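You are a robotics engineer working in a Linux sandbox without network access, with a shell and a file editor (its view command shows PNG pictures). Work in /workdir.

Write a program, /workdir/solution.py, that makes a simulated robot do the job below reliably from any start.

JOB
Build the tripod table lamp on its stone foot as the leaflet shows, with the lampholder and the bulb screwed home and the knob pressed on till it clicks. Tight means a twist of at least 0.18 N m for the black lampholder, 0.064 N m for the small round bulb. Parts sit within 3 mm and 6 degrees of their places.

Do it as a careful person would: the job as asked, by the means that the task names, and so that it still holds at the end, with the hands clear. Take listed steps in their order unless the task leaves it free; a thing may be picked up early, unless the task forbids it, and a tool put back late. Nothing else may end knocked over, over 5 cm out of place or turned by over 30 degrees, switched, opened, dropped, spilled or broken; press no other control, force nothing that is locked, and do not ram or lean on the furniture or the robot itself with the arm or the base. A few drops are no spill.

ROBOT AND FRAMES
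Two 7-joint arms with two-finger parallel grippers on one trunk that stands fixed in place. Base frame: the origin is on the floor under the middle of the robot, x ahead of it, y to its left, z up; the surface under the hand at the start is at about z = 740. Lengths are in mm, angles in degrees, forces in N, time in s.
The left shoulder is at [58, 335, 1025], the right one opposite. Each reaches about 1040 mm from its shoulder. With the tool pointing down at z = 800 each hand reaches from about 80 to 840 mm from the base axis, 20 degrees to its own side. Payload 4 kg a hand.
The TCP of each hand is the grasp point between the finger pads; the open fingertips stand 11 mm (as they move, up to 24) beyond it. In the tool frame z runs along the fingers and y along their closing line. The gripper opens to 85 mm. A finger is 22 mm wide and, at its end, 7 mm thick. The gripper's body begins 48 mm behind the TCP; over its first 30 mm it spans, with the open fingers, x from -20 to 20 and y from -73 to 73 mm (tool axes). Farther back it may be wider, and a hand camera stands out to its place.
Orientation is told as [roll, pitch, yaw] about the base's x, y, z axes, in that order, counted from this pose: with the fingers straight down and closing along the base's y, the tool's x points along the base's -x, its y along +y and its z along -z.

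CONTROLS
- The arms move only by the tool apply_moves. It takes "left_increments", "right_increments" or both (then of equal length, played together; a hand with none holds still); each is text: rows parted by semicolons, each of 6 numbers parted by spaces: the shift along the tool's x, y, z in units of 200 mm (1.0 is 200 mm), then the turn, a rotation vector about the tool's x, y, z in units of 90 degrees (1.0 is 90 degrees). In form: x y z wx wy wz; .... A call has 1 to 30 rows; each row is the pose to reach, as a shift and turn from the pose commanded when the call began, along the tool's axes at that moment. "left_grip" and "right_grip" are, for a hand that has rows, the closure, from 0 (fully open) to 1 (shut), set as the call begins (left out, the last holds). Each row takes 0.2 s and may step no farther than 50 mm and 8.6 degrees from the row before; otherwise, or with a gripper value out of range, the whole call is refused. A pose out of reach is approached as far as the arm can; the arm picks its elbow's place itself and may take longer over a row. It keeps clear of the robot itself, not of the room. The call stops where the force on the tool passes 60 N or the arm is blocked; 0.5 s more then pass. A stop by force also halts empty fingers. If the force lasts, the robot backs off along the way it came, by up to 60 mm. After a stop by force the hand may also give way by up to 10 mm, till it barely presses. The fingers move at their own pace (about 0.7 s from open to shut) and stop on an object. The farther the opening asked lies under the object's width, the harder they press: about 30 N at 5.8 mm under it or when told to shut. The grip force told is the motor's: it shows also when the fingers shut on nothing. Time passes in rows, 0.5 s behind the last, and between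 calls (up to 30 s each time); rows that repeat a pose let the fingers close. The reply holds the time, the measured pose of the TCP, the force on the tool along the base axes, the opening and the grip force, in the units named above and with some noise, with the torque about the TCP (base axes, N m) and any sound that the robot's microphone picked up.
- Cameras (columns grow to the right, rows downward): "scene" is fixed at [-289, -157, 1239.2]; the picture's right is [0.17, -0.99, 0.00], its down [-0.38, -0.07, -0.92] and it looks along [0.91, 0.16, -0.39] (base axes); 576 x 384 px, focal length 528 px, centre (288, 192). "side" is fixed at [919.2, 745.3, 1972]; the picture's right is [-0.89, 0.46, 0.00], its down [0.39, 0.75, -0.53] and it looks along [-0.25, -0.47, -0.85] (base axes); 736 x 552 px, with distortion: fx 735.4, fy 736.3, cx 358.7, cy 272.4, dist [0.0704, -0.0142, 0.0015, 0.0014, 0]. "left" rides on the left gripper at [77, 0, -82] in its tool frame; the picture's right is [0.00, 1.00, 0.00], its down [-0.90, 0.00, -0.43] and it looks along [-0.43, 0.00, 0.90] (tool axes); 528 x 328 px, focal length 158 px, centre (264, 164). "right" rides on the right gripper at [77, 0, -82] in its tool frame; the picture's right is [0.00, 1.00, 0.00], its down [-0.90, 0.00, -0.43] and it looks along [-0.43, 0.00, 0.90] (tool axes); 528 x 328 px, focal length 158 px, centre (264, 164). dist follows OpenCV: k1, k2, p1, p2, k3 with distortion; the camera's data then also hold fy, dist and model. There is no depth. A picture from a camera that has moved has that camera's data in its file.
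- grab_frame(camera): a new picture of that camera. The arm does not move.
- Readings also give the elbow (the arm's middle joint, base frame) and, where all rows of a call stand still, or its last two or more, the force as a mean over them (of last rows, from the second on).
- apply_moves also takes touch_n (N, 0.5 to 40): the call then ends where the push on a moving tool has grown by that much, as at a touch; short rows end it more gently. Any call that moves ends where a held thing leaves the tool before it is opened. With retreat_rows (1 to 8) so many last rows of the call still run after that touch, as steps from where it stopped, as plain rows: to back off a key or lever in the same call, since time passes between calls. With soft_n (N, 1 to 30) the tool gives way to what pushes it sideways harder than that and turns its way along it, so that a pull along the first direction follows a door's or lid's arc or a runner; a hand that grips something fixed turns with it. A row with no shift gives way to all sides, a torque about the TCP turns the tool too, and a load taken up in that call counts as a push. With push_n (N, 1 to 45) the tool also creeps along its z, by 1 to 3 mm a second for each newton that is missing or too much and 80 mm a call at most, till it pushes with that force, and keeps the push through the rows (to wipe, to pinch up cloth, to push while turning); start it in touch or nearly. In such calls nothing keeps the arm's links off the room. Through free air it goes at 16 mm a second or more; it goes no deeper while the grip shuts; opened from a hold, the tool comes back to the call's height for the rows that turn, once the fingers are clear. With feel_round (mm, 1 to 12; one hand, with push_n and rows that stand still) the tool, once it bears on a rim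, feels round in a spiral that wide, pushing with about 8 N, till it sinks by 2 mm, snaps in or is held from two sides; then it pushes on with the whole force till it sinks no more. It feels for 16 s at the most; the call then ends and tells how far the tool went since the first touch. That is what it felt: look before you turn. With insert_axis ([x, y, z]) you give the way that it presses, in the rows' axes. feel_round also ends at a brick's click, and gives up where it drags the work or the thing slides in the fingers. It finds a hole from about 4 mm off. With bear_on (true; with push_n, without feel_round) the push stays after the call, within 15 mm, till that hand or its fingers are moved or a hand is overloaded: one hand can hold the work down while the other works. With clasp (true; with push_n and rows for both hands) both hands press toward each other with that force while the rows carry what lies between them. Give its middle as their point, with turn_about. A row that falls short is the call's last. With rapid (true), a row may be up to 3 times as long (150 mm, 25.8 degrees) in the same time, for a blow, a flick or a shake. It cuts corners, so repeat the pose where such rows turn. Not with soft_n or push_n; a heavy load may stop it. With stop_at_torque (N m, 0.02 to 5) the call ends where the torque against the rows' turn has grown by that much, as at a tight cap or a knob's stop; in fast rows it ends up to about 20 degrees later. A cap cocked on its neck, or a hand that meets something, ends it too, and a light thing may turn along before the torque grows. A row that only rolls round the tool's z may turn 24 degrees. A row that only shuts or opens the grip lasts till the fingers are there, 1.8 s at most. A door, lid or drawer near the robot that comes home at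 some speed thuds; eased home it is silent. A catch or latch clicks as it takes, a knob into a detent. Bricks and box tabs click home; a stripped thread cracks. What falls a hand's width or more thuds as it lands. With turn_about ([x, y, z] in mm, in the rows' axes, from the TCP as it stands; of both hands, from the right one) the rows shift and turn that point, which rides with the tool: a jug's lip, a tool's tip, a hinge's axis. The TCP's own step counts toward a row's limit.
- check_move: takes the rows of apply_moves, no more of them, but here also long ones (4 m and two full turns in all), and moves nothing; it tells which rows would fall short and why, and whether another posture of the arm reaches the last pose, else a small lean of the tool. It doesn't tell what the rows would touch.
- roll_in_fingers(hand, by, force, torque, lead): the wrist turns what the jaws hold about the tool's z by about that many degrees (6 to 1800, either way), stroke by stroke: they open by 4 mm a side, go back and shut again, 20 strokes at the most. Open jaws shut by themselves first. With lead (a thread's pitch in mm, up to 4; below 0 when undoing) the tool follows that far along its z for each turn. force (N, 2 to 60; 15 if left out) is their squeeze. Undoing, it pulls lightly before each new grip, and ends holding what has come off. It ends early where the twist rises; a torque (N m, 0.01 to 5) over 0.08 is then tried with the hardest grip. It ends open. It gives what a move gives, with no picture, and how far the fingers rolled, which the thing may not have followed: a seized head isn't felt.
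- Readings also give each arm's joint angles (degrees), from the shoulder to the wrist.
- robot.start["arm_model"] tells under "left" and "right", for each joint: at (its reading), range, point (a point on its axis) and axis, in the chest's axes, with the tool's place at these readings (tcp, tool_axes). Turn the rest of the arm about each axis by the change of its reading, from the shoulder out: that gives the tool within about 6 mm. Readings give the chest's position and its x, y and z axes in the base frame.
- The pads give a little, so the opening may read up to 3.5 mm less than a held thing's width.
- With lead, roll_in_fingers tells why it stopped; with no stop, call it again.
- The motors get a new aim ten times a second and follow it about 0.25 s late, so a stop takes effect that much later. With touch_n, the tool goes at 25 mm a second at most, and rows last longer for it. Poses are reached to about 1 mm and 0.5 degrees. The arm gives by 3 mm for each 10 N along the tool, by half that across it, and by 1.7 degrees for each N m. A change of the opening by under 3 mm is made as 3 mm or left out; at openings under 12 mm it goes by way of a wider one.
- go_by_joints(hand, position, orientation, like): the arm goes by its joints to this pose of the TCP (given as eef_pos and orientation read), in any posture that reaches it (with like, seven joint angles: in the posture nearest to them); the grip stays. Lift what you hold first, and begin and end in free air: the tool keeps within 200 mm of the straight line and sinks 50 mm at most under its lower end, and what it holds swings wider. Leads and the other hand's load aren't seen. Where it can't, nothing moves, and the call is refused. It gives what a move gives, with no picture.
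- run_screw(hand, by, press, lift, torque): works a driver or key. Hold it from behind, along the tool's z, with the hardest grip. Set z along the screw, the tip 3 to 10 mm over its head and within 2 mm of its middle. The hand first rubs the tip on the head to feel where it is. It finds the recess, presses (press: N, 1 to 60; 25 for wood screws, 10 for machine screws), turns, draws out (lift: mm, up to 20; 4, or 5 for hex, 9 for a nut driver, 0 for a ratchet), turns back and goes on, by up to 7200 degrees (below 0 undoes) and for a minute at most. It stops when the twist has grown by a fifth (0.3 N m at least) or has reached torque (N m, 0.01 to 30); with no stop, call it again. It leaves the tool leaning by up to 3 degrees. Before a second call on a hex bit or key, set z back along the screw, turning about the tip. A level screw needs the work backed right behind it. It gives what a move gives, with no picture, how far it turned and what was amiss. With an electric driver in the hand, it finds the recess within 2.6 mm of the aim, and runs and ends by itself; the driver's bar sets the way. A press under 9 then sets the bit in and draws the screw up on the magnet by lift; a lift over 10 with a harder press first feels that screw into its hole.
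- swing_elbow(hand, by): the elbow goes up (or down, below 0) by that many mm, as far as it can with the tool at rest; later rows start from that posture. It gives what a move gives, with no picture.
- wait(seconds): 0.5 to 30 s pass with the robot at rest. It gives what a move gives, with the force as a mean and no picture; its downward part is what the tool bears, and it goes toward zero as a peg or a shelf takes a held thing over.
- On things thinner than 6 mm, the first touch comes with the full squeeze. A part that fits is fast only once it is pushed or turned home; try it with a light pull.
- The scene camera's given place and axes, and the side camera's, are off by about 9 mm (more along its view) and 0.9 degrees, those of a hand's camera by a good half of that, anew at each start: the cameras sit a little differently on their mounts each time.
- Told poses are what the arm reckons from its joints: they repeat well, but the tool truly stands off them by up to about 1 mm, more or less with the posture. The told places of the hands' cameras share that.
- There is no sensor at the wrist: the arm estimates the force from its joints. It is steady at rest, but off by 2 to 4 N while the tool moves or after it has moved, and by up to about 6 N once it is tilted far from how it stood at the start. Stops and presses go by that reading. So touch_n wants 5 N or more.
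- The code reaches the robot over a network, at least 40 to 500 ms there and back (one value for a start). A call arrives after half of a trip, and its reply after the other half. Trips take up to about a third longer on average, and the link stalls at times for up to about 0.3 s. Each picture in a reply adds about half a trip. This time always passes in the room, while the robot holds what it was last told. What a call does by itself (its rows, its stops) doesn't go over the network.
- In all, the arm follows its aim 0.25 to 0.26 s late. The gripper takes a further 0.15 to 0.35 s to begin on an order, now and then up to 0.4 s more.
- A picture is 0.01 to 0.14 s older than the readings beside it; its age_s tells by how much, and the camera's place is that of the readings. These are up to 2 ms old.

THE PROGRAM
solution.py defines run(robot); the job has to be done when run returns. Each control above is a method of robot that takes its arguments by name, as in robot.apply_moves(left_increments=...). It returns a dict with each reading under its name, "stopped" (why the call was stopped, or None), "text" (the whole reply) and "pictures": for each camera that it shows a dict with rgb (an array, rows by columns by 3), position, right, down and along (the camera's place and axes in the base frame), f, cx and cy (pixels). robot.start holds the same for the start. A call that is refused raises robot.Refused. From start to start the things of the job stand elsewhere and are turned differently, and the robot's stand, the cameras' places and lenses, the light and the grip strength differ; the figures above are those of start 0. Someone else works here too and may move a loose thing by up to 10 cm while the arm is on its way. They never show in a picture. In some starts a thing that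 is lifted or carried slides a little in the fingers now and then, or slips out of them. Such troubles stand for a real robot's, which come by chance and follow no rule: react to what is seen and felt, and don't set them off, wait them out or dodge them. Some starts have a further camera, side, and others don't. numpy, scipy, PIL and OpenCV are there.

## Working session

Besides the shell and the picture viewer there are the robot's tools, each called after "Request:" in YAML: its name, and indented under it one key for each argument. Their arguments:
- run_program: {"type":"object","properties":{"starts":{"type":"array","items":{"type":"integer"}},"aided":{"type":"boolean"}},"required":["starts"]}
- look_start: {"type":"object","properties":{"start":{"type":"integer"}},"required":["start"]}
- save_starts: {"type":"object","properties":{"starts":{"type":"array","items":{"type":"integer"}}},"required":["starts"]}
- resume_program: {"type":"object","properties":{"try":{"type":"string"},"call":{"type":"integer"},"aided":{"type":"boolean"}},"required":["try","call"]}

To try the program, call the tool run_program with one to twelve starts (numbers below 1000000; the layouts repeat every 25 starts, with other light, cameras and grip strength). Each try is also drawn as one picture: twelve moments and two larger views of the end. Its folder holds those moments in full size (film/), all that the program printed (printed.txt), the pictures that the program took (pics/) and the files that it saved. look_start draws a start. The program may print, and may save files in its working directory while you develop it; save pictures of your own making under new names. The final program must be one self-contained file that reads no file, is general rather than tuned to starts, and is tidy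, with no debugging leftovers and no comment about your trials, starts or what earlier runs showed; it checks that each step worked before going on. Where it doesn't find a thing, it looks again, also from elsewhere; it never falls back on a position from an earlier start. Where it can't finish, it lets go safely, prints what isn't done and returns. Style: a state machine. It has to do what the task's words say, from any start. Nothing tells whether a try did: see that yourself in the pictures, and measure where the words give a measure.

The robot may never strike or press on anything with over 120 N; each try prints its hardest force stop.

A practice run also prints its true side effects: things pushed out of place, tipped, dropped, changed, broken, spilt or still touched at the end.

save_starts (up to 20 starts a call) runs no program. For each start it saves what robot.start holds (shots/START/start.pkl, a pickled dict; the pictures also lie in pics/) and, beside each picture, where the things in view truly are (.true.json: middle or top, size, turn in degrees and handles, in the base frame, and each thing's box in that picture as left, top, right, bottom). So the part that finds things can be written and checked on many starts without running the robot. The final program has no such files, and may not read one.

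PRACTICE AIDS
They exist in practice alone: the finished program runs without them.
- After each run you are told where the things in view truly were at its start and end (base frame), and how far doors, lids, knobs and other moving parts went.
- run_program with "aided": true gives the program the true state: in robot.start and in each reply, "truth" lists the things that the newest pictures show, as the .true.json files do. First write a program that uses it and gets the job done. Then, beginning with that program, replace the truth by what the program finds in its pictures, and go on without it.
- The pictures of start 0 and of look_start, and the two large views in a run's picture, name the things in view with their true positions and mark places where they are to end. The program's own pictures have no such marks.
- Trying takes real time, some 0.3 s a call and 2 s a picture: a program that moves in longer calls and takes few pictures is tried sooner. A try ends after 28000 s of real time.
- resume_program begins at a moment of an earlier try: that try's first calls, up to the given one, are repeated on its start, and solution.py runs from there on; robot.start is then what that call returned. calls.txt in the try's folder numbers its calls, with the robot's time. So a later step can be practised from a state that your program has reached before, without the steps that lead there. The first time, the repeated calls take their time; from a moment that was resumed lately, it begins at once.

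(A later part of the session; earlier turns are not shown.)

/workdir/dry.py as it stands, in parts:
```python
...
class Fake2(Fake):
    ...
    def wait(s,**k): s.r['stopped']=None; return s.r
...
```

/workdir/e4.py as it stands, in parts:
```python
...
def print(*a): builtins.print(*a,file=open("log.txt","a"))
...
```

Request:
run_program:
  starts: [306,307,308,309,310,311,312,313,314,315,316,317]
  aided: false

```text
start 306: the program ran to its end; ended at 1409 s after 625 calls; force stops 0; side effects: none; picture: runs/050_start306/film.png
truly, at the start (base frame, mm): stone lamp foot middle [481.0, 339.0, 825.0], turned 173.0 degrees; oak lamp leg middle [277.0, 405.0, 804.0], turned -79.0 degrees; oak lamp leg middle [318.0, 413.0, 804.0], turned -79.0 degrees; oak lamp leg middle [359.0, 421.0, 804.0], turned -79.0 degrees; brass leg collar middle [287.0, 309.0, 748.0], turned -171.0 degrees; walnut bead middle [267.0, 232.0, 766.0], turned -91.0 degrees; brass neck sleeve middle [266.0, 172.0, 766.0], turned -91.0 degrees; brass lamp cup middle [413.0, 552.0, 746.0], turned 111.0 degrees; cream cover sleeve middle [331.0, 231.0, 774.0], turned -91.0 degrees; opal diffuser tube middle [343.0, 655.0, 786.0], turned 92.0 degrees; navy lampshade middle [539.0, 107.0, 787.0], turned -180.0 degrees; black lampholder middle [330.0, 171.0, 775.0], turned -91.0 degrees; small round bulb middle [329.0, 111.0, 779.0], turned -91.0 degrees; black dimmer knob middle [265.0, 112.0, 766.0], turned -91.0 degrees; lamp fittings board middle [298.0, 172.0, 753.0], turned -91.0 degrees; leg rack middle [318.0, 410.0, 751.0], turned -79.0 degrees
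truly, at the end (base frame, mm): stone lamp foot middle [480.0, 340.0, 825.0], turned 171.0 degrees; oak lamp leg middle [475.0, 310.0, 805.0], turned -99.0 degrees; oak lamp leg middle [509.0, 351.0, 805.0], turned 21.0 degrees; oak lamp leg middle [457.0, 359.0, 805.0], turned 141.0 degrees; brass leg collar middle [480.0, 340.0, 857.0], turned 133.0 degrees; walnut bead middle [481.0, 340.0, 873.0], turned -141.0 degrees; brass neck sleeve middle [481.0, 339.0, 889.0], turned -154.0 degrees; brass lamp cup middle [481.0, 339.0, 904.0], turned -39.0 degrees; cream cover sleeve middle [481.0, 340.0, 916.0], turned 5.0 degrees; opal diffuser tube middle [481.0, 340.0, 946.0], turned 112.0 degrees; navy lampshade middle [481.0, 341.0, 949.0], turned 172.0 degrees; black lampholder middle [480.0, 340.0, 917.0], turned 160.0 degrees; small round bulb middle [480.0, 340.0, 950.0], turned -48.0 degrees; black dimmer knob middle [487.0, 386.0, 771.0], turned 6.0 degrees
The lamp is built.

start 307: the program ran to its end; ended at 1357 s after 622 calls; force stops 0; side effects: none; picture: runs/050_start307/film.png
truly, at the start (base frame, mm): stone lamp foot middle [440.0, 386.0, 825.0], turned -87.0 degrees; oak lamp leg middle [244.0, 569.0, 804.0], turned -105.0 degrees; oak lamp leg middle [285.0, 558.0, 804.0], turned -105.0 degrees; oak lamp leg middle [325.0, 547.0, 804.0], turned -105.0 degrees; brass leg collar middle [498.0, 631.0, 748.0], turned 13.0 degrees; walnut bead middle [321.0, 232.0, 766.0], turned -119.0 degrees; brass neck sleeve middle [292.0, 179.0, 766.0], turned -119.0 degrees; brass lamp cup middle [267.0, 415.0, 746.0], turned 23.0 degrees; cream cover sleeve middle [377.0, 200.0, 774.0], turned -119.0 degrees; opal diffuser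 tube middle [561.0, 525.0, 786.0], turned 42.0 degrees; navy lampshade middle [515.0, 184.0, 787.0], turned 89.0 degrees; black lampholder middle [347.0, 148.0, 775.0], turned -119.0 degrees; small round bulb middle [318.0, 96.0, 779.0], turned -119.0 degrees; black dimmer knob middle [262.0, 127.0, 766.0], turned -119.0 degrees; lamp fittings board middle [320.0, 164.0, 753.0], turned -119.0 degrees; leg rack middle [284.0, 555.0, 751.0], turned -105.0 degrees
truly, at the end (base frame, mm): stone lamp foot middle [440.0, 387.0, 825.0], turned -88.0 degrees; oak lamp leg middle [470.0, 388.0, 805.0], turned 3.0 degrees; oak lamp leg middle [424.0, 413.0, 805.0], turned 123.0 degrees; oak lamp leg middle [426.0, 360.0, 805.0], turned -118.0 degrees; brass leg collar middle [440.0, 387.0, 857.0], turned -16.0 degrees; walnut bead middle [440.0, 387.0, 873.0], turned 179.0 degrees; brass neck sleeve middle [439.0, 386.0, 889.0], turned -3.0 degrees; brass lamp cup middle [440.0, 387.0, 904.0], turned -13.0 degrees; cream cover sleeve middle [440.0, 387.0, 916.0], turned -163.0 degrees; opal diffuser tube middle [441.0, 387.0, 946.0], turned -31.0 degrees; navy lampshade middle [440.0, 387.0, 949.0], turned 32.0 degrees; black lampholder middle [440.0, 387.0, 917.0], turned -157.0 degrees; small round bulb middle [440.0, 387.0, 950.0], turned -82.0 degrees; black dimmer knob middle [393.0, 385.0, 771.0], turned -58.0 degrees; leg rack middle [283.0, 554.0, 751.0], turned -105.0 degrees
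The lamp is built.

start 308: the program ran to its end; ended at 1501 s after 626 calls; force stops 0; side effects: none; picture: runs/050_start308/film.png
truly, at the start (base frame, mm): stone lamp foot middle [690.0, -93.0, 825.0], turned 76.0 degrees; oak lamp leg middle [635.0, 177.0, 804.0], turned -132.0 degrees; oak lamp leg middle [666.0, 149.0, 804.0], turned -132.0 degrees; oak lamp leg middle [697.0, 121.0, 804.0], turned -132.0 degrees; brass leg collar middle [548.0, 33.0, 748.0], turned -33.0 degrees; walnut bead middle [456.0, 9.0, 766.0], turned -145.0 degrees; brass neck sleeve middle [407.0, -25.0, 766.0], turned -145.0 degrees; brass lamp cup middle [720.0, 247.0, 746.0], turned 27.0 degrees; cream cover sleeve middle [493.0, -43.0, 774.0], turned -145.0 degrees; opal diffuser tube middle [856.0, 37.0, 786.0], turned 34.0 degrees; navy lampshade middle [585.0, -298.0, 787.0], turned -176.0 degrees; black lampholder middle [444.0, -78.0, 775.0], turned -145.0 degrees; small round bulb middle [395.0, -112.0, 779.0], turned -145.0 degrees; black dimmer knob middle [358.0, -60.0, 766.0], turned -145.0 degrees; leg rack middle [664.0, 147.0, 751.0], turned -132.0 degrees; lamp fittings board middle [425.0, -52.0, 753.0], turned -145.0 degrees
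truly, at the end (base frame, mm): stone lamp foot middle [629.0, -84.0, 825.0], turned 101.0 degrees; oak lamp leg middle [599.0, -89.0, 805.0], turned -169.0 degrees; oak lamp leg middle [639.0, -55.0, 805.0], turned 71.0 degrees; oak lamp leg middle [649.0, -107.0, 805.0], turned -50.0 degrees; brass leg collar middle [629.0, -85.0, 857.0], turned 18.0 degrees; walnut bead middle [629.0, -85.0, 873.0], turned -40.0 degrees; brass neck sleeve middle [629.0, -85.0, 889.0], turned -64.0 degrees; brass lamp cup middle [629.0, -85.0, 904.0], turned 40.0 degrees; cream cover sleeve middle [628.0, -84.0, 916.0], turned -80.0 degrees; opal diffuser tube middle [630.0, -85.0, 946.0], turned 14.0 degrees; navy lampshade middle [630.0, -84.0, 949.0], turned 100.0 degrees; black lampholder middle [629.0, -84.0, 917.0], turned 48.0 degrees; small round bulb middle [629.0, -84.0, 950.0], turned -163.0 degrees; black dimmer knob middle [675.0, -75.0, 771.0], turned -140.0 degrees
The lamp is built.

start 309: the program ran to its end; ended at 1651 s after 799 calls; force stops 0; side effects: none; picture: runs/050_start309/film.png
truly, at the start (base frame, mm): stone lamp foot middle [641.0, -141.0, 825.0], turned 95.0 degrees; oak lamp leg middle [563.0, 107.0, 804.0], turned -157.0 degrees; oak lamp leg middle [579.0, 69.0, 804.0], turned -157.0 degrees; oak lamp leg middle [595.0, 30.0, 804.0], turned -157.0 degrees; brass leg collar middle [813.0, -47.0, 748.0], turned 53.0 degrees; walnut bead middle [350.0, -61.0, 766.0], turned -133.0 degrees; brass neck sleeve middle [309.0, -105.0, 766.0], turned -133.0 degrees; brass lamp cup middle [650.0, 247.0, 746.0], turned 12.0 degrees; cream cover sleeve middle [397.0, -104.0, 774.0], turned -133.0 degrees; opal diffuser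 tube middle [773.0, 69.0, 786.0], turned 82.0 degrees; navy lampshade middle [469.0, -283.0, 787.0], turned -24.0 degrees; black lampholder middle [356.0, -148.0, 775.0], turned -133.0 degrees; small round bulb middle [315.0, -192.0, 779.0], turned -133.0 degrees; black dimmer knob middle [268.0, -149.0, 766.0], turned -133.0 degrees; leg rack middle [577.0, 67.0, 751.0], turned -157.0 degrees; lamp fittings board middle [332.0, -127.0, 753.0], turned -133.0 degrees
truly, at the end (base frame, mm): stone lamp foot middle [640.0, -141.0, 825.0], turned 94.0 degrees; oak lamp leg middle [610.0, -143.0, 805.0], turned -176.0 degrees; oak lamp leg middle [657.0, -166.0, 805.0], turned -56.0 degrees; oak lamp leg middle [654.0, -114.0, 805.0], turned 64.0 degrees; brass leg collar middle [640.0, -141.0, 857.0], turned 51.0 degrees; walnut bead middle [640.0, -142.0, 873.0], turned -39.0 degrees; brass neck sleeve middle [640.0, -142.0, 889.0], turned -44.0 degrees; brass lamp cup middle [640.0, -141.0, 904.0], turned -5.0 degrees; cream cover sleeve middle [640.0, -140.0, 916.0], turned -58.0 degrees; opal diffuser tube middle [641.0, -141.0, 946.0], turned 71.0 degrees; navy lampshade middle [641.0, -141.0, 949.0], turned 93.0 degrees; black lampholder middle [640.0, -141.0, 917.0], turned 77.0 degrees; small round bulb middle [640.0, -141.0, 950.0], turned -155.0 degrees; black dimmer knob middle [687.0, -138.0, 771.0], turned 19.0 degrees
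The lamp is built.

start 310: the program ran to its end; ended at 1771 s after 768 calls; force stops 0; side effects: none; picture: runs/050_start310/film.png
truly, at the start (base frame, mm): stone lamp foot middle [494.0, 356.0, 825.0], turned 103.0 degrees; oak lamp leg middle [274.0, 524.0, 804.0], turned -79.0 degrees; oak lamp leg middle [315.0, 532.0, 804.0], turned -79.0 degrees; oak lamp leg middle [356.0, 540.0, 804.0], turned -79.0 degrees; brass leg collar middle [509.0, 530.0, 748.0], turned -93.0 degrees; walnut bead middle [256.0, 289.0, 766.0], turned -81.0 degrees; brass neck sleeve middle [266.0, 230.0, 766.0], turned -81.0 degrees; brass lamp cup middle [383.0, 682.0, 746.0], turned 118.0 degrees; cream cover sleeve middle [319.0, 300.0, 774.0], turned -81.0 degrees; opal diffuser tube middle [275.0, 385.0, 786.0], turned 7.0 degrees; navy lampshade middle [466.0, 177.0, 787.0], turned -179.0 degrees; black lampholder middle [329.0, 241.0, 775.0], turned -81.0 degrees; small round bulb middle [339.0, 182.0, 779.0], turned -81.0 degrees; black dimmer knob middle [276.0, 171.0, 766.0], turned -81.0 degrees; leg rack middle [315.0, 529.0, 751.0], turned -79.0 degrees; lamp fittings board middle [297.0, 235.0, 753.0], turned -81.0 degrees
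truly, at the end (base frame, mm): stone lamp foot middle [494.0, 356.0, 825.0], turned 103.0 degrees; oak lamp leg middle [515.0, 334.0, 805.0], turned -47.0 degrees; oak lamp leg middle [503.0, 385.0, 805.0], turned 73.0 degrees; oak lamp leg middle [464.0, 350.0, 805.0], turned -167.0 degrees; brass leg collar middle [494.0, 356.0, 857.0], turned 10.0 degrees; walnut bead middle [493.0, 356.0, 873.0], turned 167.0 degrees; brass neck sleeve middle [493.0, 356.0, 889.0], turned 167.0 degrees; brass lamp cup middle [493.0, 357.0, 904.0], turned 30.0 degrees; cream cover sleeve middle [494.0, 357.0, 916.0], turned -169.0 degrees; opal diffuser tube middle [493.0, 356.0, 946.0], turned -120.0 degrees; navy lampshade middle [493.0, 356.0, 949.0], turned -138.0 degrees; black lampholder middle [494.0, 356.0, 917.0], turned -167.0 degrees; small round bulb middle [494.0, 356.0, 950.0], turned -70.0 degrees; black dimmer knob middle [540.0, 366.0, 771.0], turned 134.0 degrees; leg rack middle [315.0, 528.0, 751.0], turned -79.0 degrees
The lamp is built.

start 311: the program ran to its end; ended at 1282 s after 574 calls; force stops 0; side effects: none; picture: runs/050_start311/film.png
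truly, at the start (base frame, mm): stone lamp foot middle [496.0, 365.0, 825.0], turned -178.0 degrees; oak lamp leg middle [281.0, 404.0, 804.0], turned -51.0 degrees; oak lamp leg middle [314.0, 430.0, 804.0], turned -51.0 degrees; oak lamp leg middle [347.0, 457.0, 804.0], turned -51.0 degrees; brass leg collar middle [495.0, 551.0, 748.0], turned -63.0 degrees; walnut bead middle [265.0, 242.0, 766.0], turned -84.0 degrees; brass neck sleeve middle [271.0, 182.0, 766.0], turned -84.0 degrees; brass lamp cup middle [418.0, 651.0, 746.0], turned -68.0 degrees; cream cover sleeve middle [329.0, 248.0, 774.0], turned -84.0 degrees; opal diffuser tube middle [312.0, 616.0, 786.0], turned -86.0 degrees; navy lampshade middle [589.0, 147.0, 787.0], turned -110.0 degrees; black lampholder middle [335.0, 189.0, 775.0], turned -84.0 degrees; small round bulb middle [341.0, 129.0, 779.0], turned -84.0 degrees; black dimmer knob middle [277.0, 123.0, 766.0], turned -84.0 degrees; leg rack middle [316.0, 428.0, 751.0], turned -51.0 degrees; lamp fittings board middle [303.0, 186.0, 753.0], turned -84.0 degrees
truly, at the end (base frame, mm): stone lamp foot middle [496.0, 365.0, 825.0], turned -178.0 degrees; oak lamp leg middle [521.0, 381.0, 805.0], turned 32.0 degrees; oak lamp leg middle [496.0, 334.0, 805.0], turned -88.0 degrees; oak lamp leg middle [469.0, 379.0, 805.0], turned 152.0 degrees; brass leg collar middle [496.0, 365.0, 857.0], turned 44.0 degrees; walnut bead middle [495.0, 364.0, 873.0], turned 173.0 degrees; brass neck sleeve middle [495.0, 365.0, 889.0], turned 45.0 degrees; brass lamp cup middle [495.0, 365.0, 904.0], turned -140.0 degrees; cream cover sleeve middle [495.0, 364.0, 916.0], turned -149.0 degrees; opal diffuser tube middle [495.0, 364.0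, 946.0], turned -70.0 degrees; navy lampshade middle [495.0, 364.0, 949.0], turned -180.0 degrees; black lampholder middle [496.0, 365.0, 917.0], turned -165.0 degrees; small round bulb middle [496.0, 365.0, 950.0], turned -49.0 degrees; black dimmer knob middle [494.0, 412.0, 771.0], turned 17.0 degrees
The lamp is built.

start 312: the program ran to its end; ended at 1905 s after 861 calls; force stops 0; side effects: none; picture: runs/050_start312/film.png
truly, at the start (base frame, mm): stone lamp foot middle [691.0, -72.0, 825.0], turned -56.0 degrees; oak lamp leg middle [688.0, 189.0, 804.0], turned -142.0 degrees; oak lamp leg middle [714.0, 156.0, 804.0], turned -142.0 degrees; oak lamp leg middle [740.0, 123.0, 804.0], turned -142.0 degrees; brass leg collar middle [790.0, 6.0, 748.0], turned -17.0 degrees; walnut bead middle [412.0, -54.0, 766.0], turned -138.0 degrees; brass neck sleeve middle [368.0, -95.0, 766.0], turned -138.0 degrees; brass lamp cup middle [601.0, 76.0, 746.0], turned 85.0 degrees; cream cover sleeve middle [455.0, -102.0, 774.0], turned -138.0 degrees; opal diffuser tube middle [818.0, 222.0, 786.0], turned 9.0 degrees; navy lampshade middle [538.0, -239.0, 787.0], turned 137.0 degrees; black lampholder middle [411.0, -142.0, 775.0], turned -138.0 degrees; small round bulb middle [366.0, -182.0, 779.0], turned -138.0 degrees; black dimmer knob middle [323.0, -135.0, 766.0], turned -138.0 degrees; lamp fittings board middle [389.0, -118.0, 753.0], turned -138.0 degrees
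truly, at the end (base frame, mm): stone lamp foot middle [640.0, -40.0, 825.0], turned -33.0 degrees; oak lamp leg middle [610.0, -39.0, 805.0], turned 177.0 degrees; oak lamp leg middle [657.0, -15.0, 805.0], turned 57.0 degrees; oak lamp leg middle [654.0, -67.0, 805.0], turned -63.0 degrees; brass leg collar middle [640.0, -41.0, 857.0], turned -20.0 degrees; walnut bead middle [640.0, -40.0, 873.0], turned -35.0 degrees; brass neck sleeve middle [640.0, -40.0, 889.0], turned -36.0 degrees; brass lamp cup middle [640.0, -40.0, 904.0], turned 138.0 degrees; cream cover sleeve middle [640.0, -41.0, 916.0], turned -62.0 degrees; opal diffuser tube middle [640.0, -40.0, 946.0], turned -9.0 degrees; navy lampshade middle [641.0, -41.0, 949.0], turned -152.0 degrees; black lampholder middle [640.0, -40.0, 917.0], turned 90.0 degrees; small round bulb middle [640.0, -40.0, 950.0], turned -143.0 degrees; black dimmer knob middle [615.0, -80.0, 771.0], turned -92.0 degrees
The lamp is built.

start 313: the program ran to its end; ended at 1465 s after 664 calls; force stops 0; side effects: none; picture: runs/050_start313/film.png
truly, at the start (base frame, mm): stone lamp foot middle [656.0, -101.0, 825.0], turned -50.0 degrees; oak lamp leg middle [644.0, 173.0, 804.0], turned -149.0 degrees; oak lamp leg middle [665.0, 138.0, 804.0], turned -149.0 degrees; oak lamp leg middle [687.0, 102.0, 804.0], turned -149.0 degrees; brass leg collar middle [600.0, 48.0, 748.0], turned 179.0 degrees; walnut bead middle [449.0, 6.0, 766.0], turned -142.0 degrees; brass neck sleeve middle [401.0, -31.0, 766.0], turned -142.0 degrees; brass lamp cup middle [778.0, 283.0, 746.0], turned -132.0 degrees; cream cover sleeve middle [488.0, -45.0, 774.0], turned -142.0 degrees; opal diffuser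 tube middle [805.0, -16.0, 786.0], turned 15.0 degrees; navy lampshade middle [549.0, -268.0, 787.0], turned -68.0 degrees; black lampholder middle [440.0, -81.0, 775.0], turned -142.0 degrees; small round bulb middle [393.0, -118.0, 779.0], turned -142.0 degrees; black dimmer knob middle [354.0, -67.0, 766.0], turned -142.0 degrees; leg rack middle [663.0, 136.0, 751.0], turned -149.0 degrees; lamp fittings board middle [421.0, -56.0, 753.0], turned -142.0 degrees
truly, at the end (base frame, mm): stone lamp foot middle [642.0, -99.0, 825.0], turned -25.0 degrees; oak lamp leg middle [612.0, -101.0, 805.0], turned -175.0 degrees; oak lamp leg middle [659.0, -124.0, 805.0], turned -55.0 degrees; oak lamp leg middle [655.0, -72.0, 805.0], turned 64.0 degrees; brass leg collar middle [642.0, -99.0, 857.0], turned 119.0 degrees; walnut bead middle [642.0, -98.0, 873.0], turned -32.0 degrees; brass neck sleeve middle [642.0, -98.0, 889.0], turned -64.0 degrees; brass lamp cup middle [643.0, -99.0, 904.0], turned -172.0 degrees; cream cover sleeve middle [642.0, -99.0, 916.0], turned 139.0 degrees; opal diffuser tube middle [642.0, -100.0, 946.0], turned 5.0 degrees; navy lampshade middle [642.0, -100.0, 949.0], turned -145.0 degrees; black lampholder middle [642.0, -99.0, 917.0], turned 60.0 degrees; small round bulb middle [642.0, -99.0, 950.0], turned -169.0 degrees; black dimmer knob middle [622.0, -142.0, 771.0], turned 94.0 degrees
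The lamp is built.

start 314: the program ran to its end; ended at 1404 s after 659 calls; force stops 0; side effects: none; picture: runs/050_start314/film.png
truly, at the start (base frame, mm): stone lamp foot middle [492.0, 483.0, 825.0], turned 176.0 degrees; oak lamp leg middle [255.0, 521.0, 804.0], turned -108.0 degrees; oak lamp leg middle [295.0, 509.0, 804.0], turned -108.0 degrees; oak lamp leg middle [335.0, 496.0, 804.0], turned -108.0 degrees; brass leg collar middle [262.0, 367.0, 748.0], turned -5.0 degrees; walnut bead middle [271.0, 259.0, 766.0], turned -86.0 degrees; brass neck sleeve middle [275.0, 199.0, 766.0], turned -86.0 degrees; brass lamp cup middle [284.0, 625.0, 746.0], turned -121.0 degrees; cream cover sleeve middle [335.0, 264.0, 774.0], turned -86.0 degrees; opal diffuser tube middle [501.0, 648.0, 786.0], turned 1.0 degrees; navy lampshade middle [532.0, 171.0, 787.0], turned -102.0 degrees; black lampholder middle [339.0, 204.0, 775.0], turned -86.0 degrees; small round bulb middle [343.0, 144.0, 779.0], turned -86.0 degrees; black dimmer knob middle [279.0, 140.0, 766.0], turned -86.0 degrees; lamp fittings board middle [307.0, 202.0, 753.0], turned -86.0 degrees; leg rack middle [294.0, 506.0, 751.0], turned -108.0 degrees
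truly, at the end (base frame, mm): stone lamp foot middle [492.0, 484.0, 825.0], turned 176.0 degrees; oak lamp leg middle [519.0, 497.0, 805.0], turned 26.0 degrees; oak lamp leg middle [490.0, 453.0, 805.0], turned -94.0 degrees; oak lamp leg middle [467.0, 501.0, 805.0], turned 146.0 degrees; brass leg collar middle [492.0, 483.0, 857.0], turned 8.0 degrees; walnut bead middle [492.0, 483.0, 873.0], turned -152.0 degrees; brass neck sleeve middle [492.0, 483.0, 889.0], turned 48.0 degrees; brass lamp cup middle [492.0, 483.0, 904.0], turned -73.0 degrees; cream cover sleeve middle [492.0, 484.0, 916.0], turned 40.0 degrees; opal diffuser tube middle [492.0, 484.0, 946.0], turned 27.0 degrees; navy lampshade middle [493.0, 483.0, 949.0], turned -65.0 degrees; black lampholder middle [492.0, 484.0, 917.0], turned -154.0 degrees; small round bulb middle [492.0, 484.0, 950.0], turned -27.0 degrees; black dimmer knob middle [495.0, 531.0, 771.0], turned -169.0 degrees; leg rack middle [293.0, 505.0, 751.0], turned -108.0 degrees
The lamp is built.

start 315: the program ran to its end; ended at 1669 s after 719 calls; force stops 0; side effects: none; picture: runs/050_start315/film.png
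truly, at the start (base frame, mm): stone lamp foot middle [750.0, -76.0, 825.0], turned -138.0 degrees; oak lamp leg middle [655.0, 169.0, 804.0], turned -135.0 degrees; oak lamp leg middle [684.0, 140.0, 804.0], turned -135.0 degrees; oak lamp leg middle [714.0, 110.0, 804.0], turned -135.0 degrees; brass leg collar middle [880.0, -22.0, 748.0], turned -53.0 degrees; walnut bead middle [448.0, 13.0, 766.0], turned -122.0 degrees; brass neck sleeve middle [416.0, -37.0, 766.0], turned -122.0 degrees; brass lamp cup middle [781.0, 230.0, 746.0], turned -26.0 degrees; cream cover sleeve middle [502.0, -21.0, 774.0], turned -122.0 degrees; opal diffuser tube middle [593.0, 43.0, 786.0], turned -58.0 degrees; navy lampshade middle [555.0, -231.0, 787.0], turned 31.0 degrees; black lampholder middle [470.0, -72.0, 775.0], turned -122.0 degrees; small round bulb middle [438.0, -122.0, 779.0], turned -122.0 degrees; black dimmer knob middle [384.0, -88.0, 766.0], turned -122.0 degrees; lamp fittings board middle [443.0, -55.0, 753.0], turned -122.0 degrees; leg rack middle [682.0, 138.0, 751.0], turned -135.0 degrees
truly, at the end (base frame, mm): stone lamp foot middle [631.0, -63.0, 825.0], turned -149.0 degrees; oak lamp leg middle [601.0, -63.0, 805.0], turned -179.0 degrees; oak lamp leg middle [646.0, -36.0, 805.0], turned 61.0 degrees; oak lamp leg middle [647.0, -89.0, 805.0], turned -59.0 degrees; brass leg collar middle [632.0, -63.0, 857.0], turned -10.0 degrees; walnut bead middle [631.0, -63.0, 873.0], turned -39.0 degrees; brass neck sleeve middle [631.0, -63.0, 889.0], turned -44.0 degrees; brass lamp cup middle [632.0, -63.0, 904.0], turned -81.0 degrees; cream cover sleeve middle [630.0, -63.0, 916.0], turned -180.0 degrees; opal diffuser tube middle [631.0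, -63.0, 946.0], turned -71.0 degrees; navy lampshade middle [630.0, -62.0, 949.0], turned -30.0 degrees; black lampholder middle [631.0, -63.0, 917.0], turned 89.0 degrees; small round bulb middle [631.0, -63.0, 950.0], turned -128.0 degrees; black dimmer knob middle [607.0, -22.0, 771.0], turned 166.0 degrees
The lamp is built.

start 316: the program ran to its end; ended at 1742 s after 703 calls; force stops 0; side effects: none; picture: runs/050_start316/film.png
truly, at the start (base frame, mm): stone lamp foot middle [642.0, 34.0, 825.0], turned 137.0 degrees; oak lamp leg middle [572.0, 316.0, 804.0], turned -143.0 degrees; oak lamp leg middle [597.0, 282.0, 804.0], turned -143.0 degrees; oak lamp leg middle [622.0, 249.0, 804.0], turned -143.0 degrees; brass leg collar middle [552.0, -56.0, 748.0], turned 71.0 degrees; walnut bead middle [379.0, 96.0, 766.0], turned -120.0 degrees; brass neck sleeve middle [349.0, 44.0, 766.0], turned -120.0 degrees; brass lamp cup middle [715.0, 216.0, 746.0], turned 38.0 degrees; cream cover sleeve middle [434.0, 63.0, 774.0], turned -120.0 degrees; opal diffuser tube middle [770.0, 352.0, 786.0], turned -144.0 degrees; navy lampshade middle [455.0, -144.0, 787.0], turned 138.0 degrees; black lampholder middle [404.0, 11.0, 775.0], turned -120.0 degrees; small round bulb middle [374.0, -40.0, 779.0], turned -120.0 degrees; black dimmer knob middle [319.0, -8.0, 766.0], turned -120.0 degrees; leg rack middle [595.0, 281.0, 751.0], turned -143.0 degrees; lamp fittings board middle [377.0, 28.0, 753.0], turned -120.0 degrees
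truly, at the end (base frame, mm): stone lamp foot middle [643.0, 35.0, 825.0], turned 137.0 degrees; oak lamp leg middle [622.0, 13.0, 805.0], turned -133.0 degrees; oak lamp leg middle [634.0, 64.0, 805.0], turned 107.0 degrees; oak lamp leg middle [672.0, 27.0, 805.0], turned -13.0 degrees; brass leg collar middle [643.0, 34.0, 857.0], turned 132.0 degrees; walnut bead middle [643.0, 34.0, 873.0], turned -31.0 degrees; brass neck sleeve middle [644.0, 34.0, 889.0], turned -34.0 degrees; brass lamp cup middle [644.0, 34.0, 904.0], turned 64.0 degrees; cream cover sleeve middle [643.0, 35.0, 916.0], turned 166.0 degrees; opal diffuser tube middle [644.0, 35.0, 946.0], turned -174.0 degrees; navy lampshade middle [644.0, 34.0, 949.0], turned 141.0 degrees; black lampholder middle [643.0, 35.0, 917.0], turned 150.0 degrees; small round bulb middle [643.0, 35.0, 950.0], turned -111.0 degrees; black dimmer knob middle [675.0, 69.0, 771.0], turned -63.0 degrees
The lamp is built.

start 317: the program ran to its end; ended at 1626 s after 750 calls; force stops 0; side effects: none; picture: runs/050_start317/film.png
truly, at the start (base frame, mm): stone lamp foot middle [665.0, -24.0, 825.0], turned 165.0 degrees; oak lamp leg middle [739.0, 196.0, 804.0], turned -145.0 degrees; oak lamp leg middle [763.0, 162.0, 804.0], turned -145.0 degrees; oak lamp leg middle [788.0, 128.0, 804.0], turned -145.0 degrees; brass leg collar middle [689.0, 280.0, 748.0], turned 134.0 degrees; walnut bead middle [471.0, 110.0, 766.0], turned -139.0 degrees; brass neck sleeve middle [425.0, 71.0, 766.0], turned -139.0 degrees; brass lamp cup middle [964.0, 153.0, 746.0], turned 141.0 degrees; cream cover sleeve middle [512.0, 62.0, 774.0], turned -139.0 degrees; opal diffuser tube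 middle [573.0, 210.0, 786.0], turned -98.0 degrees; navy lampshade middle [565.0, -234.0, 787.0], turned 4.0 degrees; black lampholder middle [467.0, 22.0, 775.0], turned -139.0 degrees; small round bulb middle [421.0, -17.0, 779.0], turned -139.0 degrees; black dimmer knob middle [380.0, 32.0, 766.0], turned -139.0 degrees; lamp fittings board middle [446.0, 47.0, 753.0], turned -139.0 degrees; leg rack middle [761.0, 160.0, 751.0], turned -145.0 degrees
truly, at the end (base frame, mm): stone lamp foot middle [553.0, -69.0, 825.0], turned -171.0 degrees; oak lamp leg middle [525.0, -58.0, 805.0], turned 159.0 degrees; oak lamp leg middle [577.0, -50.0, 805.0], turned 39.0 degrees; oak lamp leg middle [558.0, -99.0, 805.0], turned -80.0 degrees; brass leg collar middle [554.0, -70.0, 857.0], turned 156.0 degrees; walnut bead middle [554.0, -68.0, 873.0], turned -158.0 degrees; brass neck sleeve middle [554.0, -68.0, 889.0], turned -170.0 degrees; brass lamp cup middle [554.0, -68.0, 904.0], turned 55.0 degrees; cream cover sleeve middle [554.0, -69.0, 916.0], turned -157.0 degrees; opal diffuser tube middle [554.0, -69.0, 946.0], turned -121.0 degrees; navy lampshade middle [554.0, -68.0, 949.0], turned -51.0 degrees; black lampholder middle [553.0, -69.0, 917.0], turned 78.0 degrees; small round bulb middle [553.0, -69.0, 950.0], turned -157.0 degrees; black dimmer knob middle [546.0, -23.0, 771.0], turned 100.0 degrees
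The lamp is built.
```

```bash
cd /workdir; head -12 runs/050_start312/calls.txt | cut -c1-200; ls runs/050_start312; cmp solution.py runs/050_start312/solution.py && echo same; for d in runs/050_start*; do echo $d pics $(ls $d/pics | grep -c png) roll $(grep -c roll_in $d/calls.txt) joints $(grep -c go_by $d/calls.txt) wait1 $(grep -c "wait.*1\.0" $d/calls.txt); done
```

```text
1 1.1 s apply_moves
2 9.0 s go_by_joints
3 10.7 s apply_moves
4 18.9 s go_by_joints
5 23.4 s apply_moves
6 25.0 s apply_moves
7 26.3 s wait
8 26.6 s grab_frame
9 28.5 s apply_moves
10 32.8 s apply_moves
11 33.8 s go_by_joints
12 38.5 s apply_moves
calls.txt
film
film.png
pics
printed.txt
solution.py
same
runs/050_start306 pics 106 roll 5 joints 9 wait1 0
runs/050_start307 pics 109 roll 5 joints 8 wait1 0
runs/050_start308 pics 103 roll 6 joints 13 wait1 0
runs/050_start309 pics 132 roll 5 joints 14 wait1 0
runs/050_start310 pics 130 roll 5 joints 9 wait1 0
runs/050_start311 pics 99 roll 5 joints 7 wait1 0
runs/050_start312 pics 138 roll 5 joints 13 wait1 0
runs/050_start313 pics 109 roll 5 joints 11 wait1 0
runs/050_start314 pics 108 roll 5 joints 7 wait1 0
runs/050_start315 pics 120 roll 5 joints 12 wait1 0
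runs/050_start316 pics 119 roll 6 joints 9 wait1 0
runs/050_start317 pics 126 roll 5 joints 13 wait1 0
```

View /workdir/runs/050_start312/film.png

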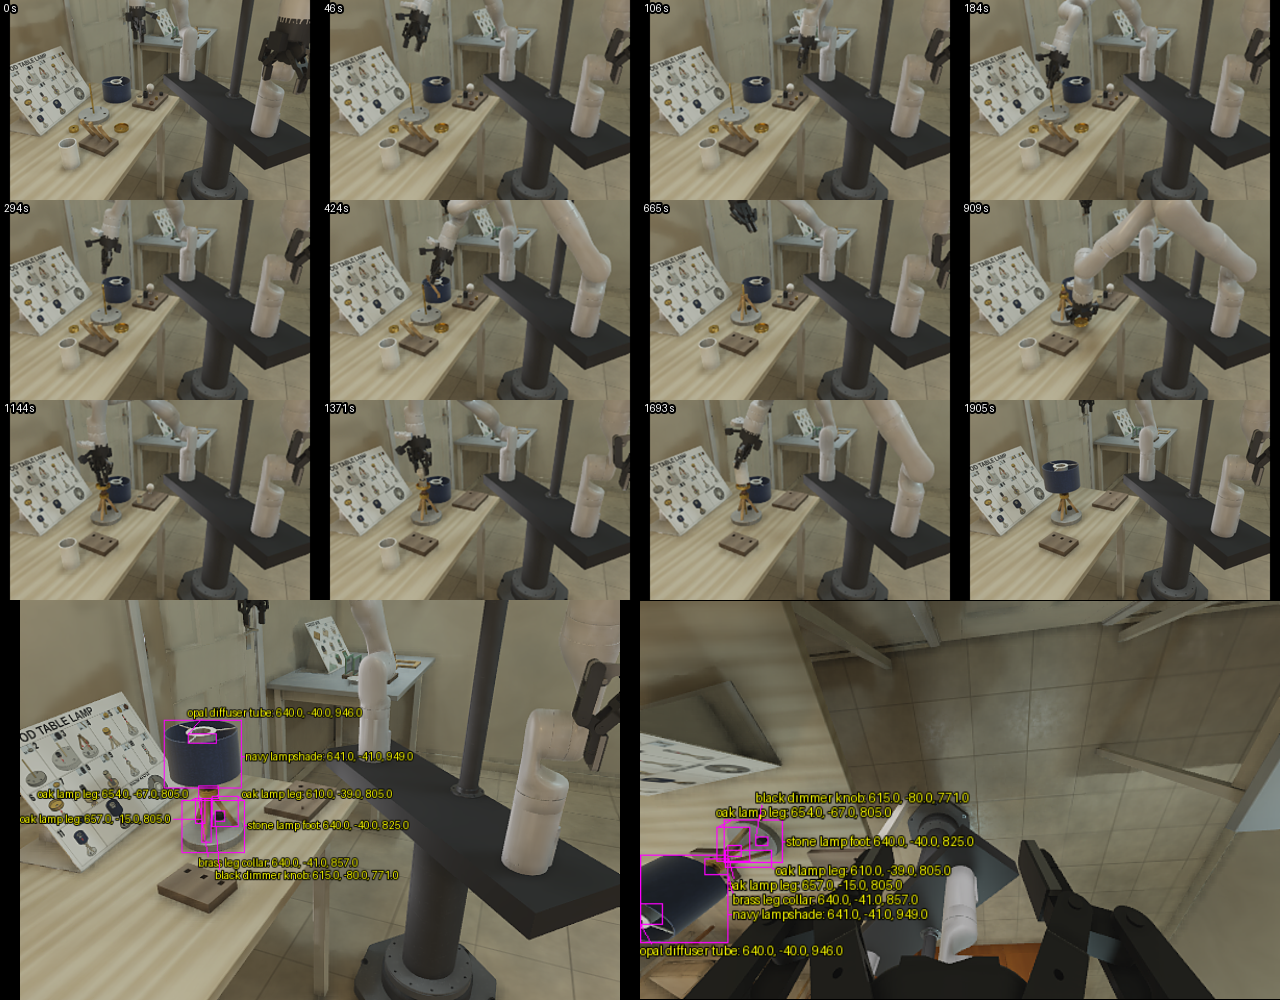

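```bash
cd /workdir; cmp solution.py runs/050_start317/solution.py && echo same; cat tmp/mm.py; ls runs/050_start312/pics | head -8; cat runs/050_start312/pics/$(ls runs/050_start312/pics | grep json | sed -n 20p) | head -c 700; echo; python3 - <<'E'
import glob,numpy as np
for d in sorted(glob.glob('runs/050_start*')):
    C=[l.split() for l in open(d+'/calls.txt') if l[0].isdigit()]
    t=np.array([float(c[1]) for c in C]); n=[c[3] for c in C]
    w=[(i+1,round(t[i]-t[i-1],1),n[i+1]) for i in range(1,len(C)-1) if n[i]=='wait']
    base=np.median([x[1] for x in w])
    print(d[-3:],'median wait',base,'longer waits not before a picture:',[(i,dt) for i,dt,nx in w if dt>base+0.35 and nx!='grab_frame'],'waits w/o picture',sum(nx!='grab_frame' for _,_,nx in w))
E
```

```text
same
import sys,cv2,numpy as np
run=sys.argv[1]; names=sys.argv[2].split(','); box=eval(sys.argv[3]); sc=float(sys.argv[4]); cols=int(sys.argv[5])
ims=[]
for n in names:
    im=cv2.imread('runs/%s/pics/%s.png'%(run,n))[box[1]:box[3],box[0]:box[2]]
    im=cv2.resize(im,None,fx=sc,fy=sc,interpolation=cv2.INTER_CUBIC); cv2.putText(im,n,(4,16),0,0.6,(0,255,255),1); ims.append(im)
while len(ims)%cols: ims.append(ims[0]*0)
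cv2.imwrite(sys.argv[6] if len(sys.argv)>6 else 'tmp/m.png',np.vstack([np.hstack(ims[i:i+cols]) for i in range(0,len(ims),cols)]))
000_left.json
000_left.png
000_right.json
000_right.png
000_scene.json
000_scene.png
000_side.json
000_side.png
{"position": [358.0, -172.1, 915.6], "right": [-0.742, -0.6703, -0.0007], "down": [-0.659, 0.7293, 0.1841], "along": [-0.1229, 0.137, -0.9829], "f": 158.0, "cx": 264.0, "cy": 164.0, "age_s": 0.031}
306 median wait 1.2 longer waits not before a picture: [(251, np.float64(1.8))] waits w/o picture 14
307 median wait 1.1 longer waits not before a picture: [] waits w/o picture 13
308 median wait 1.2 longer waits not before a picture: [] waits w/o picture 14
309 median wait 1.1 longer waits not before a picture: [(113, np.float64(1.8)), (241, np.float64(1.7)), (331, np.float64(1.8))] waits w/o picture 19
310 median wait 1.2 longer waits not before a picture: [(199, np.float64(1.9)), (312, np.float64(1.9)), (365, np.float64(1.7))] waits w/o picture 18
311 median wait 1.1 longer waits not before a picture: [] waits w/o picture 13
312 median wait 1.3 longer waits not before a picture: [(658, np.float64(2.3)), (760, np.float64(2.4))] waits w/o picture 16
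313 median wait 1.1 longer waits not before a picture: [] waits w/o picture 14
314 median wait 1.2 longer waits not before a picture: [] waits w/o picture 13
315 median wait 1.2 longer waits not before a picture: [(137, np.float64(1.9)), (582, np.float64(1.8))] waits w/o picture 17
316 median wait 1.5 longer waits not before a picture: [(271, np.float64(2.3)), (368, np.float64(2.3))] waits w/o picture 16
317 median wait 1.1 longer waits not before a picture: [(290, np.float64(1.8)), (322, np.float64(1.8))] waits w/o picture 18
```

```bash
cd /workdir; cat > tmp/rec.py <<'E'
import glob,cv2,numpy as np,os,sys
EV={306:[251],309:[113,241,331],310:[199,312,365],312:[658,760],315:[137,582],316:[271,368],317:[290,322]}
rows=[]
for s,ev in EV.items():
    d='runs/050_start%d'%s
    C=[l.split() for l in open(d+'/calls.txt') if l[0].isdigit()]
    grabs=[int(c[0]) for c in C if c[3]=='grab_frame']
    pics=[p for p in sorted(glob.glob(d+'/pics/*.png')) if not os.path.basename(p).startswith('000')]
    assert len(pics)==len(grabs),(len(pics),len(grabs))
    for e in ev:
        k=sum(g<e for g in grabs); ims=[]
        for j in (k-2,k-1,k,k+3):
            im=cv2.resize(cv2.imread(pics[j])[20:328,60:468],None,fx=0.95,fy=0.95)
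            cv2.putText(im,'%d ev%d call %d'%(s,e,grabs[j]),(4,16),0,0.55,(0,255,255),2); ims.append(im)
        rows.append(np.hstack(ims))
        print(s,e,' '.join(c[3][:4] for c in C[e-9:e+6]))
for i in range(0,len(rows),4): cv2.imwrite('tmp/rec%d.png'%(i//4),np.vstack(rows[i:i+4]))
E
python3 tmp/rec.py
```

```text
306 251 appl wait grab appl appl appl wait grab wait appl appl appl appl appl appl
309 113 appl wait grab appl appl appl wait grab wait appl appl appl appl go_b appl
309 241 grab appl appl appl appl appl wait grab wait appl appl appl appl appl appl
309 331 appl wait grab appl appl appl wait grab wait appl appl appl appl appl appl
310 199 grab appl appl appl wait appl wait grab wait appl appl appl appl go_b appl
310 312 appl wait grab appl appl appl wait grab wait appl appl appl appl appl appl
310 365 appl appl appl wait appl wait grab appl wait appl appl appl appl appl wait
312 658 grab appl appl appl appl appl wait grab wait appl appl appl wait grab appl
312 760 grab appl appl appl appl appl wait grab wait appl appl appl wait grab appl
315 137 grab appl appl appl wait appl wait grab wait appl appl appl appl go_b appl
315 582 appl appl wait grab appl appl wait grab wait appl appl appl appl appl appl
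316 271 appl appl appl appl appl appl wait grab wait appl appl appl appl go_b appl
316 368 wait appl wait grab appl appl wait grab wait appl appl appl wait grab appl
317 290 appl wait grab appl appl appl wait grab wait appl appl appl appl appl appl
317 322 appl appl appl appl appl appl wait grab wait appl appl appl appl appl appl
```

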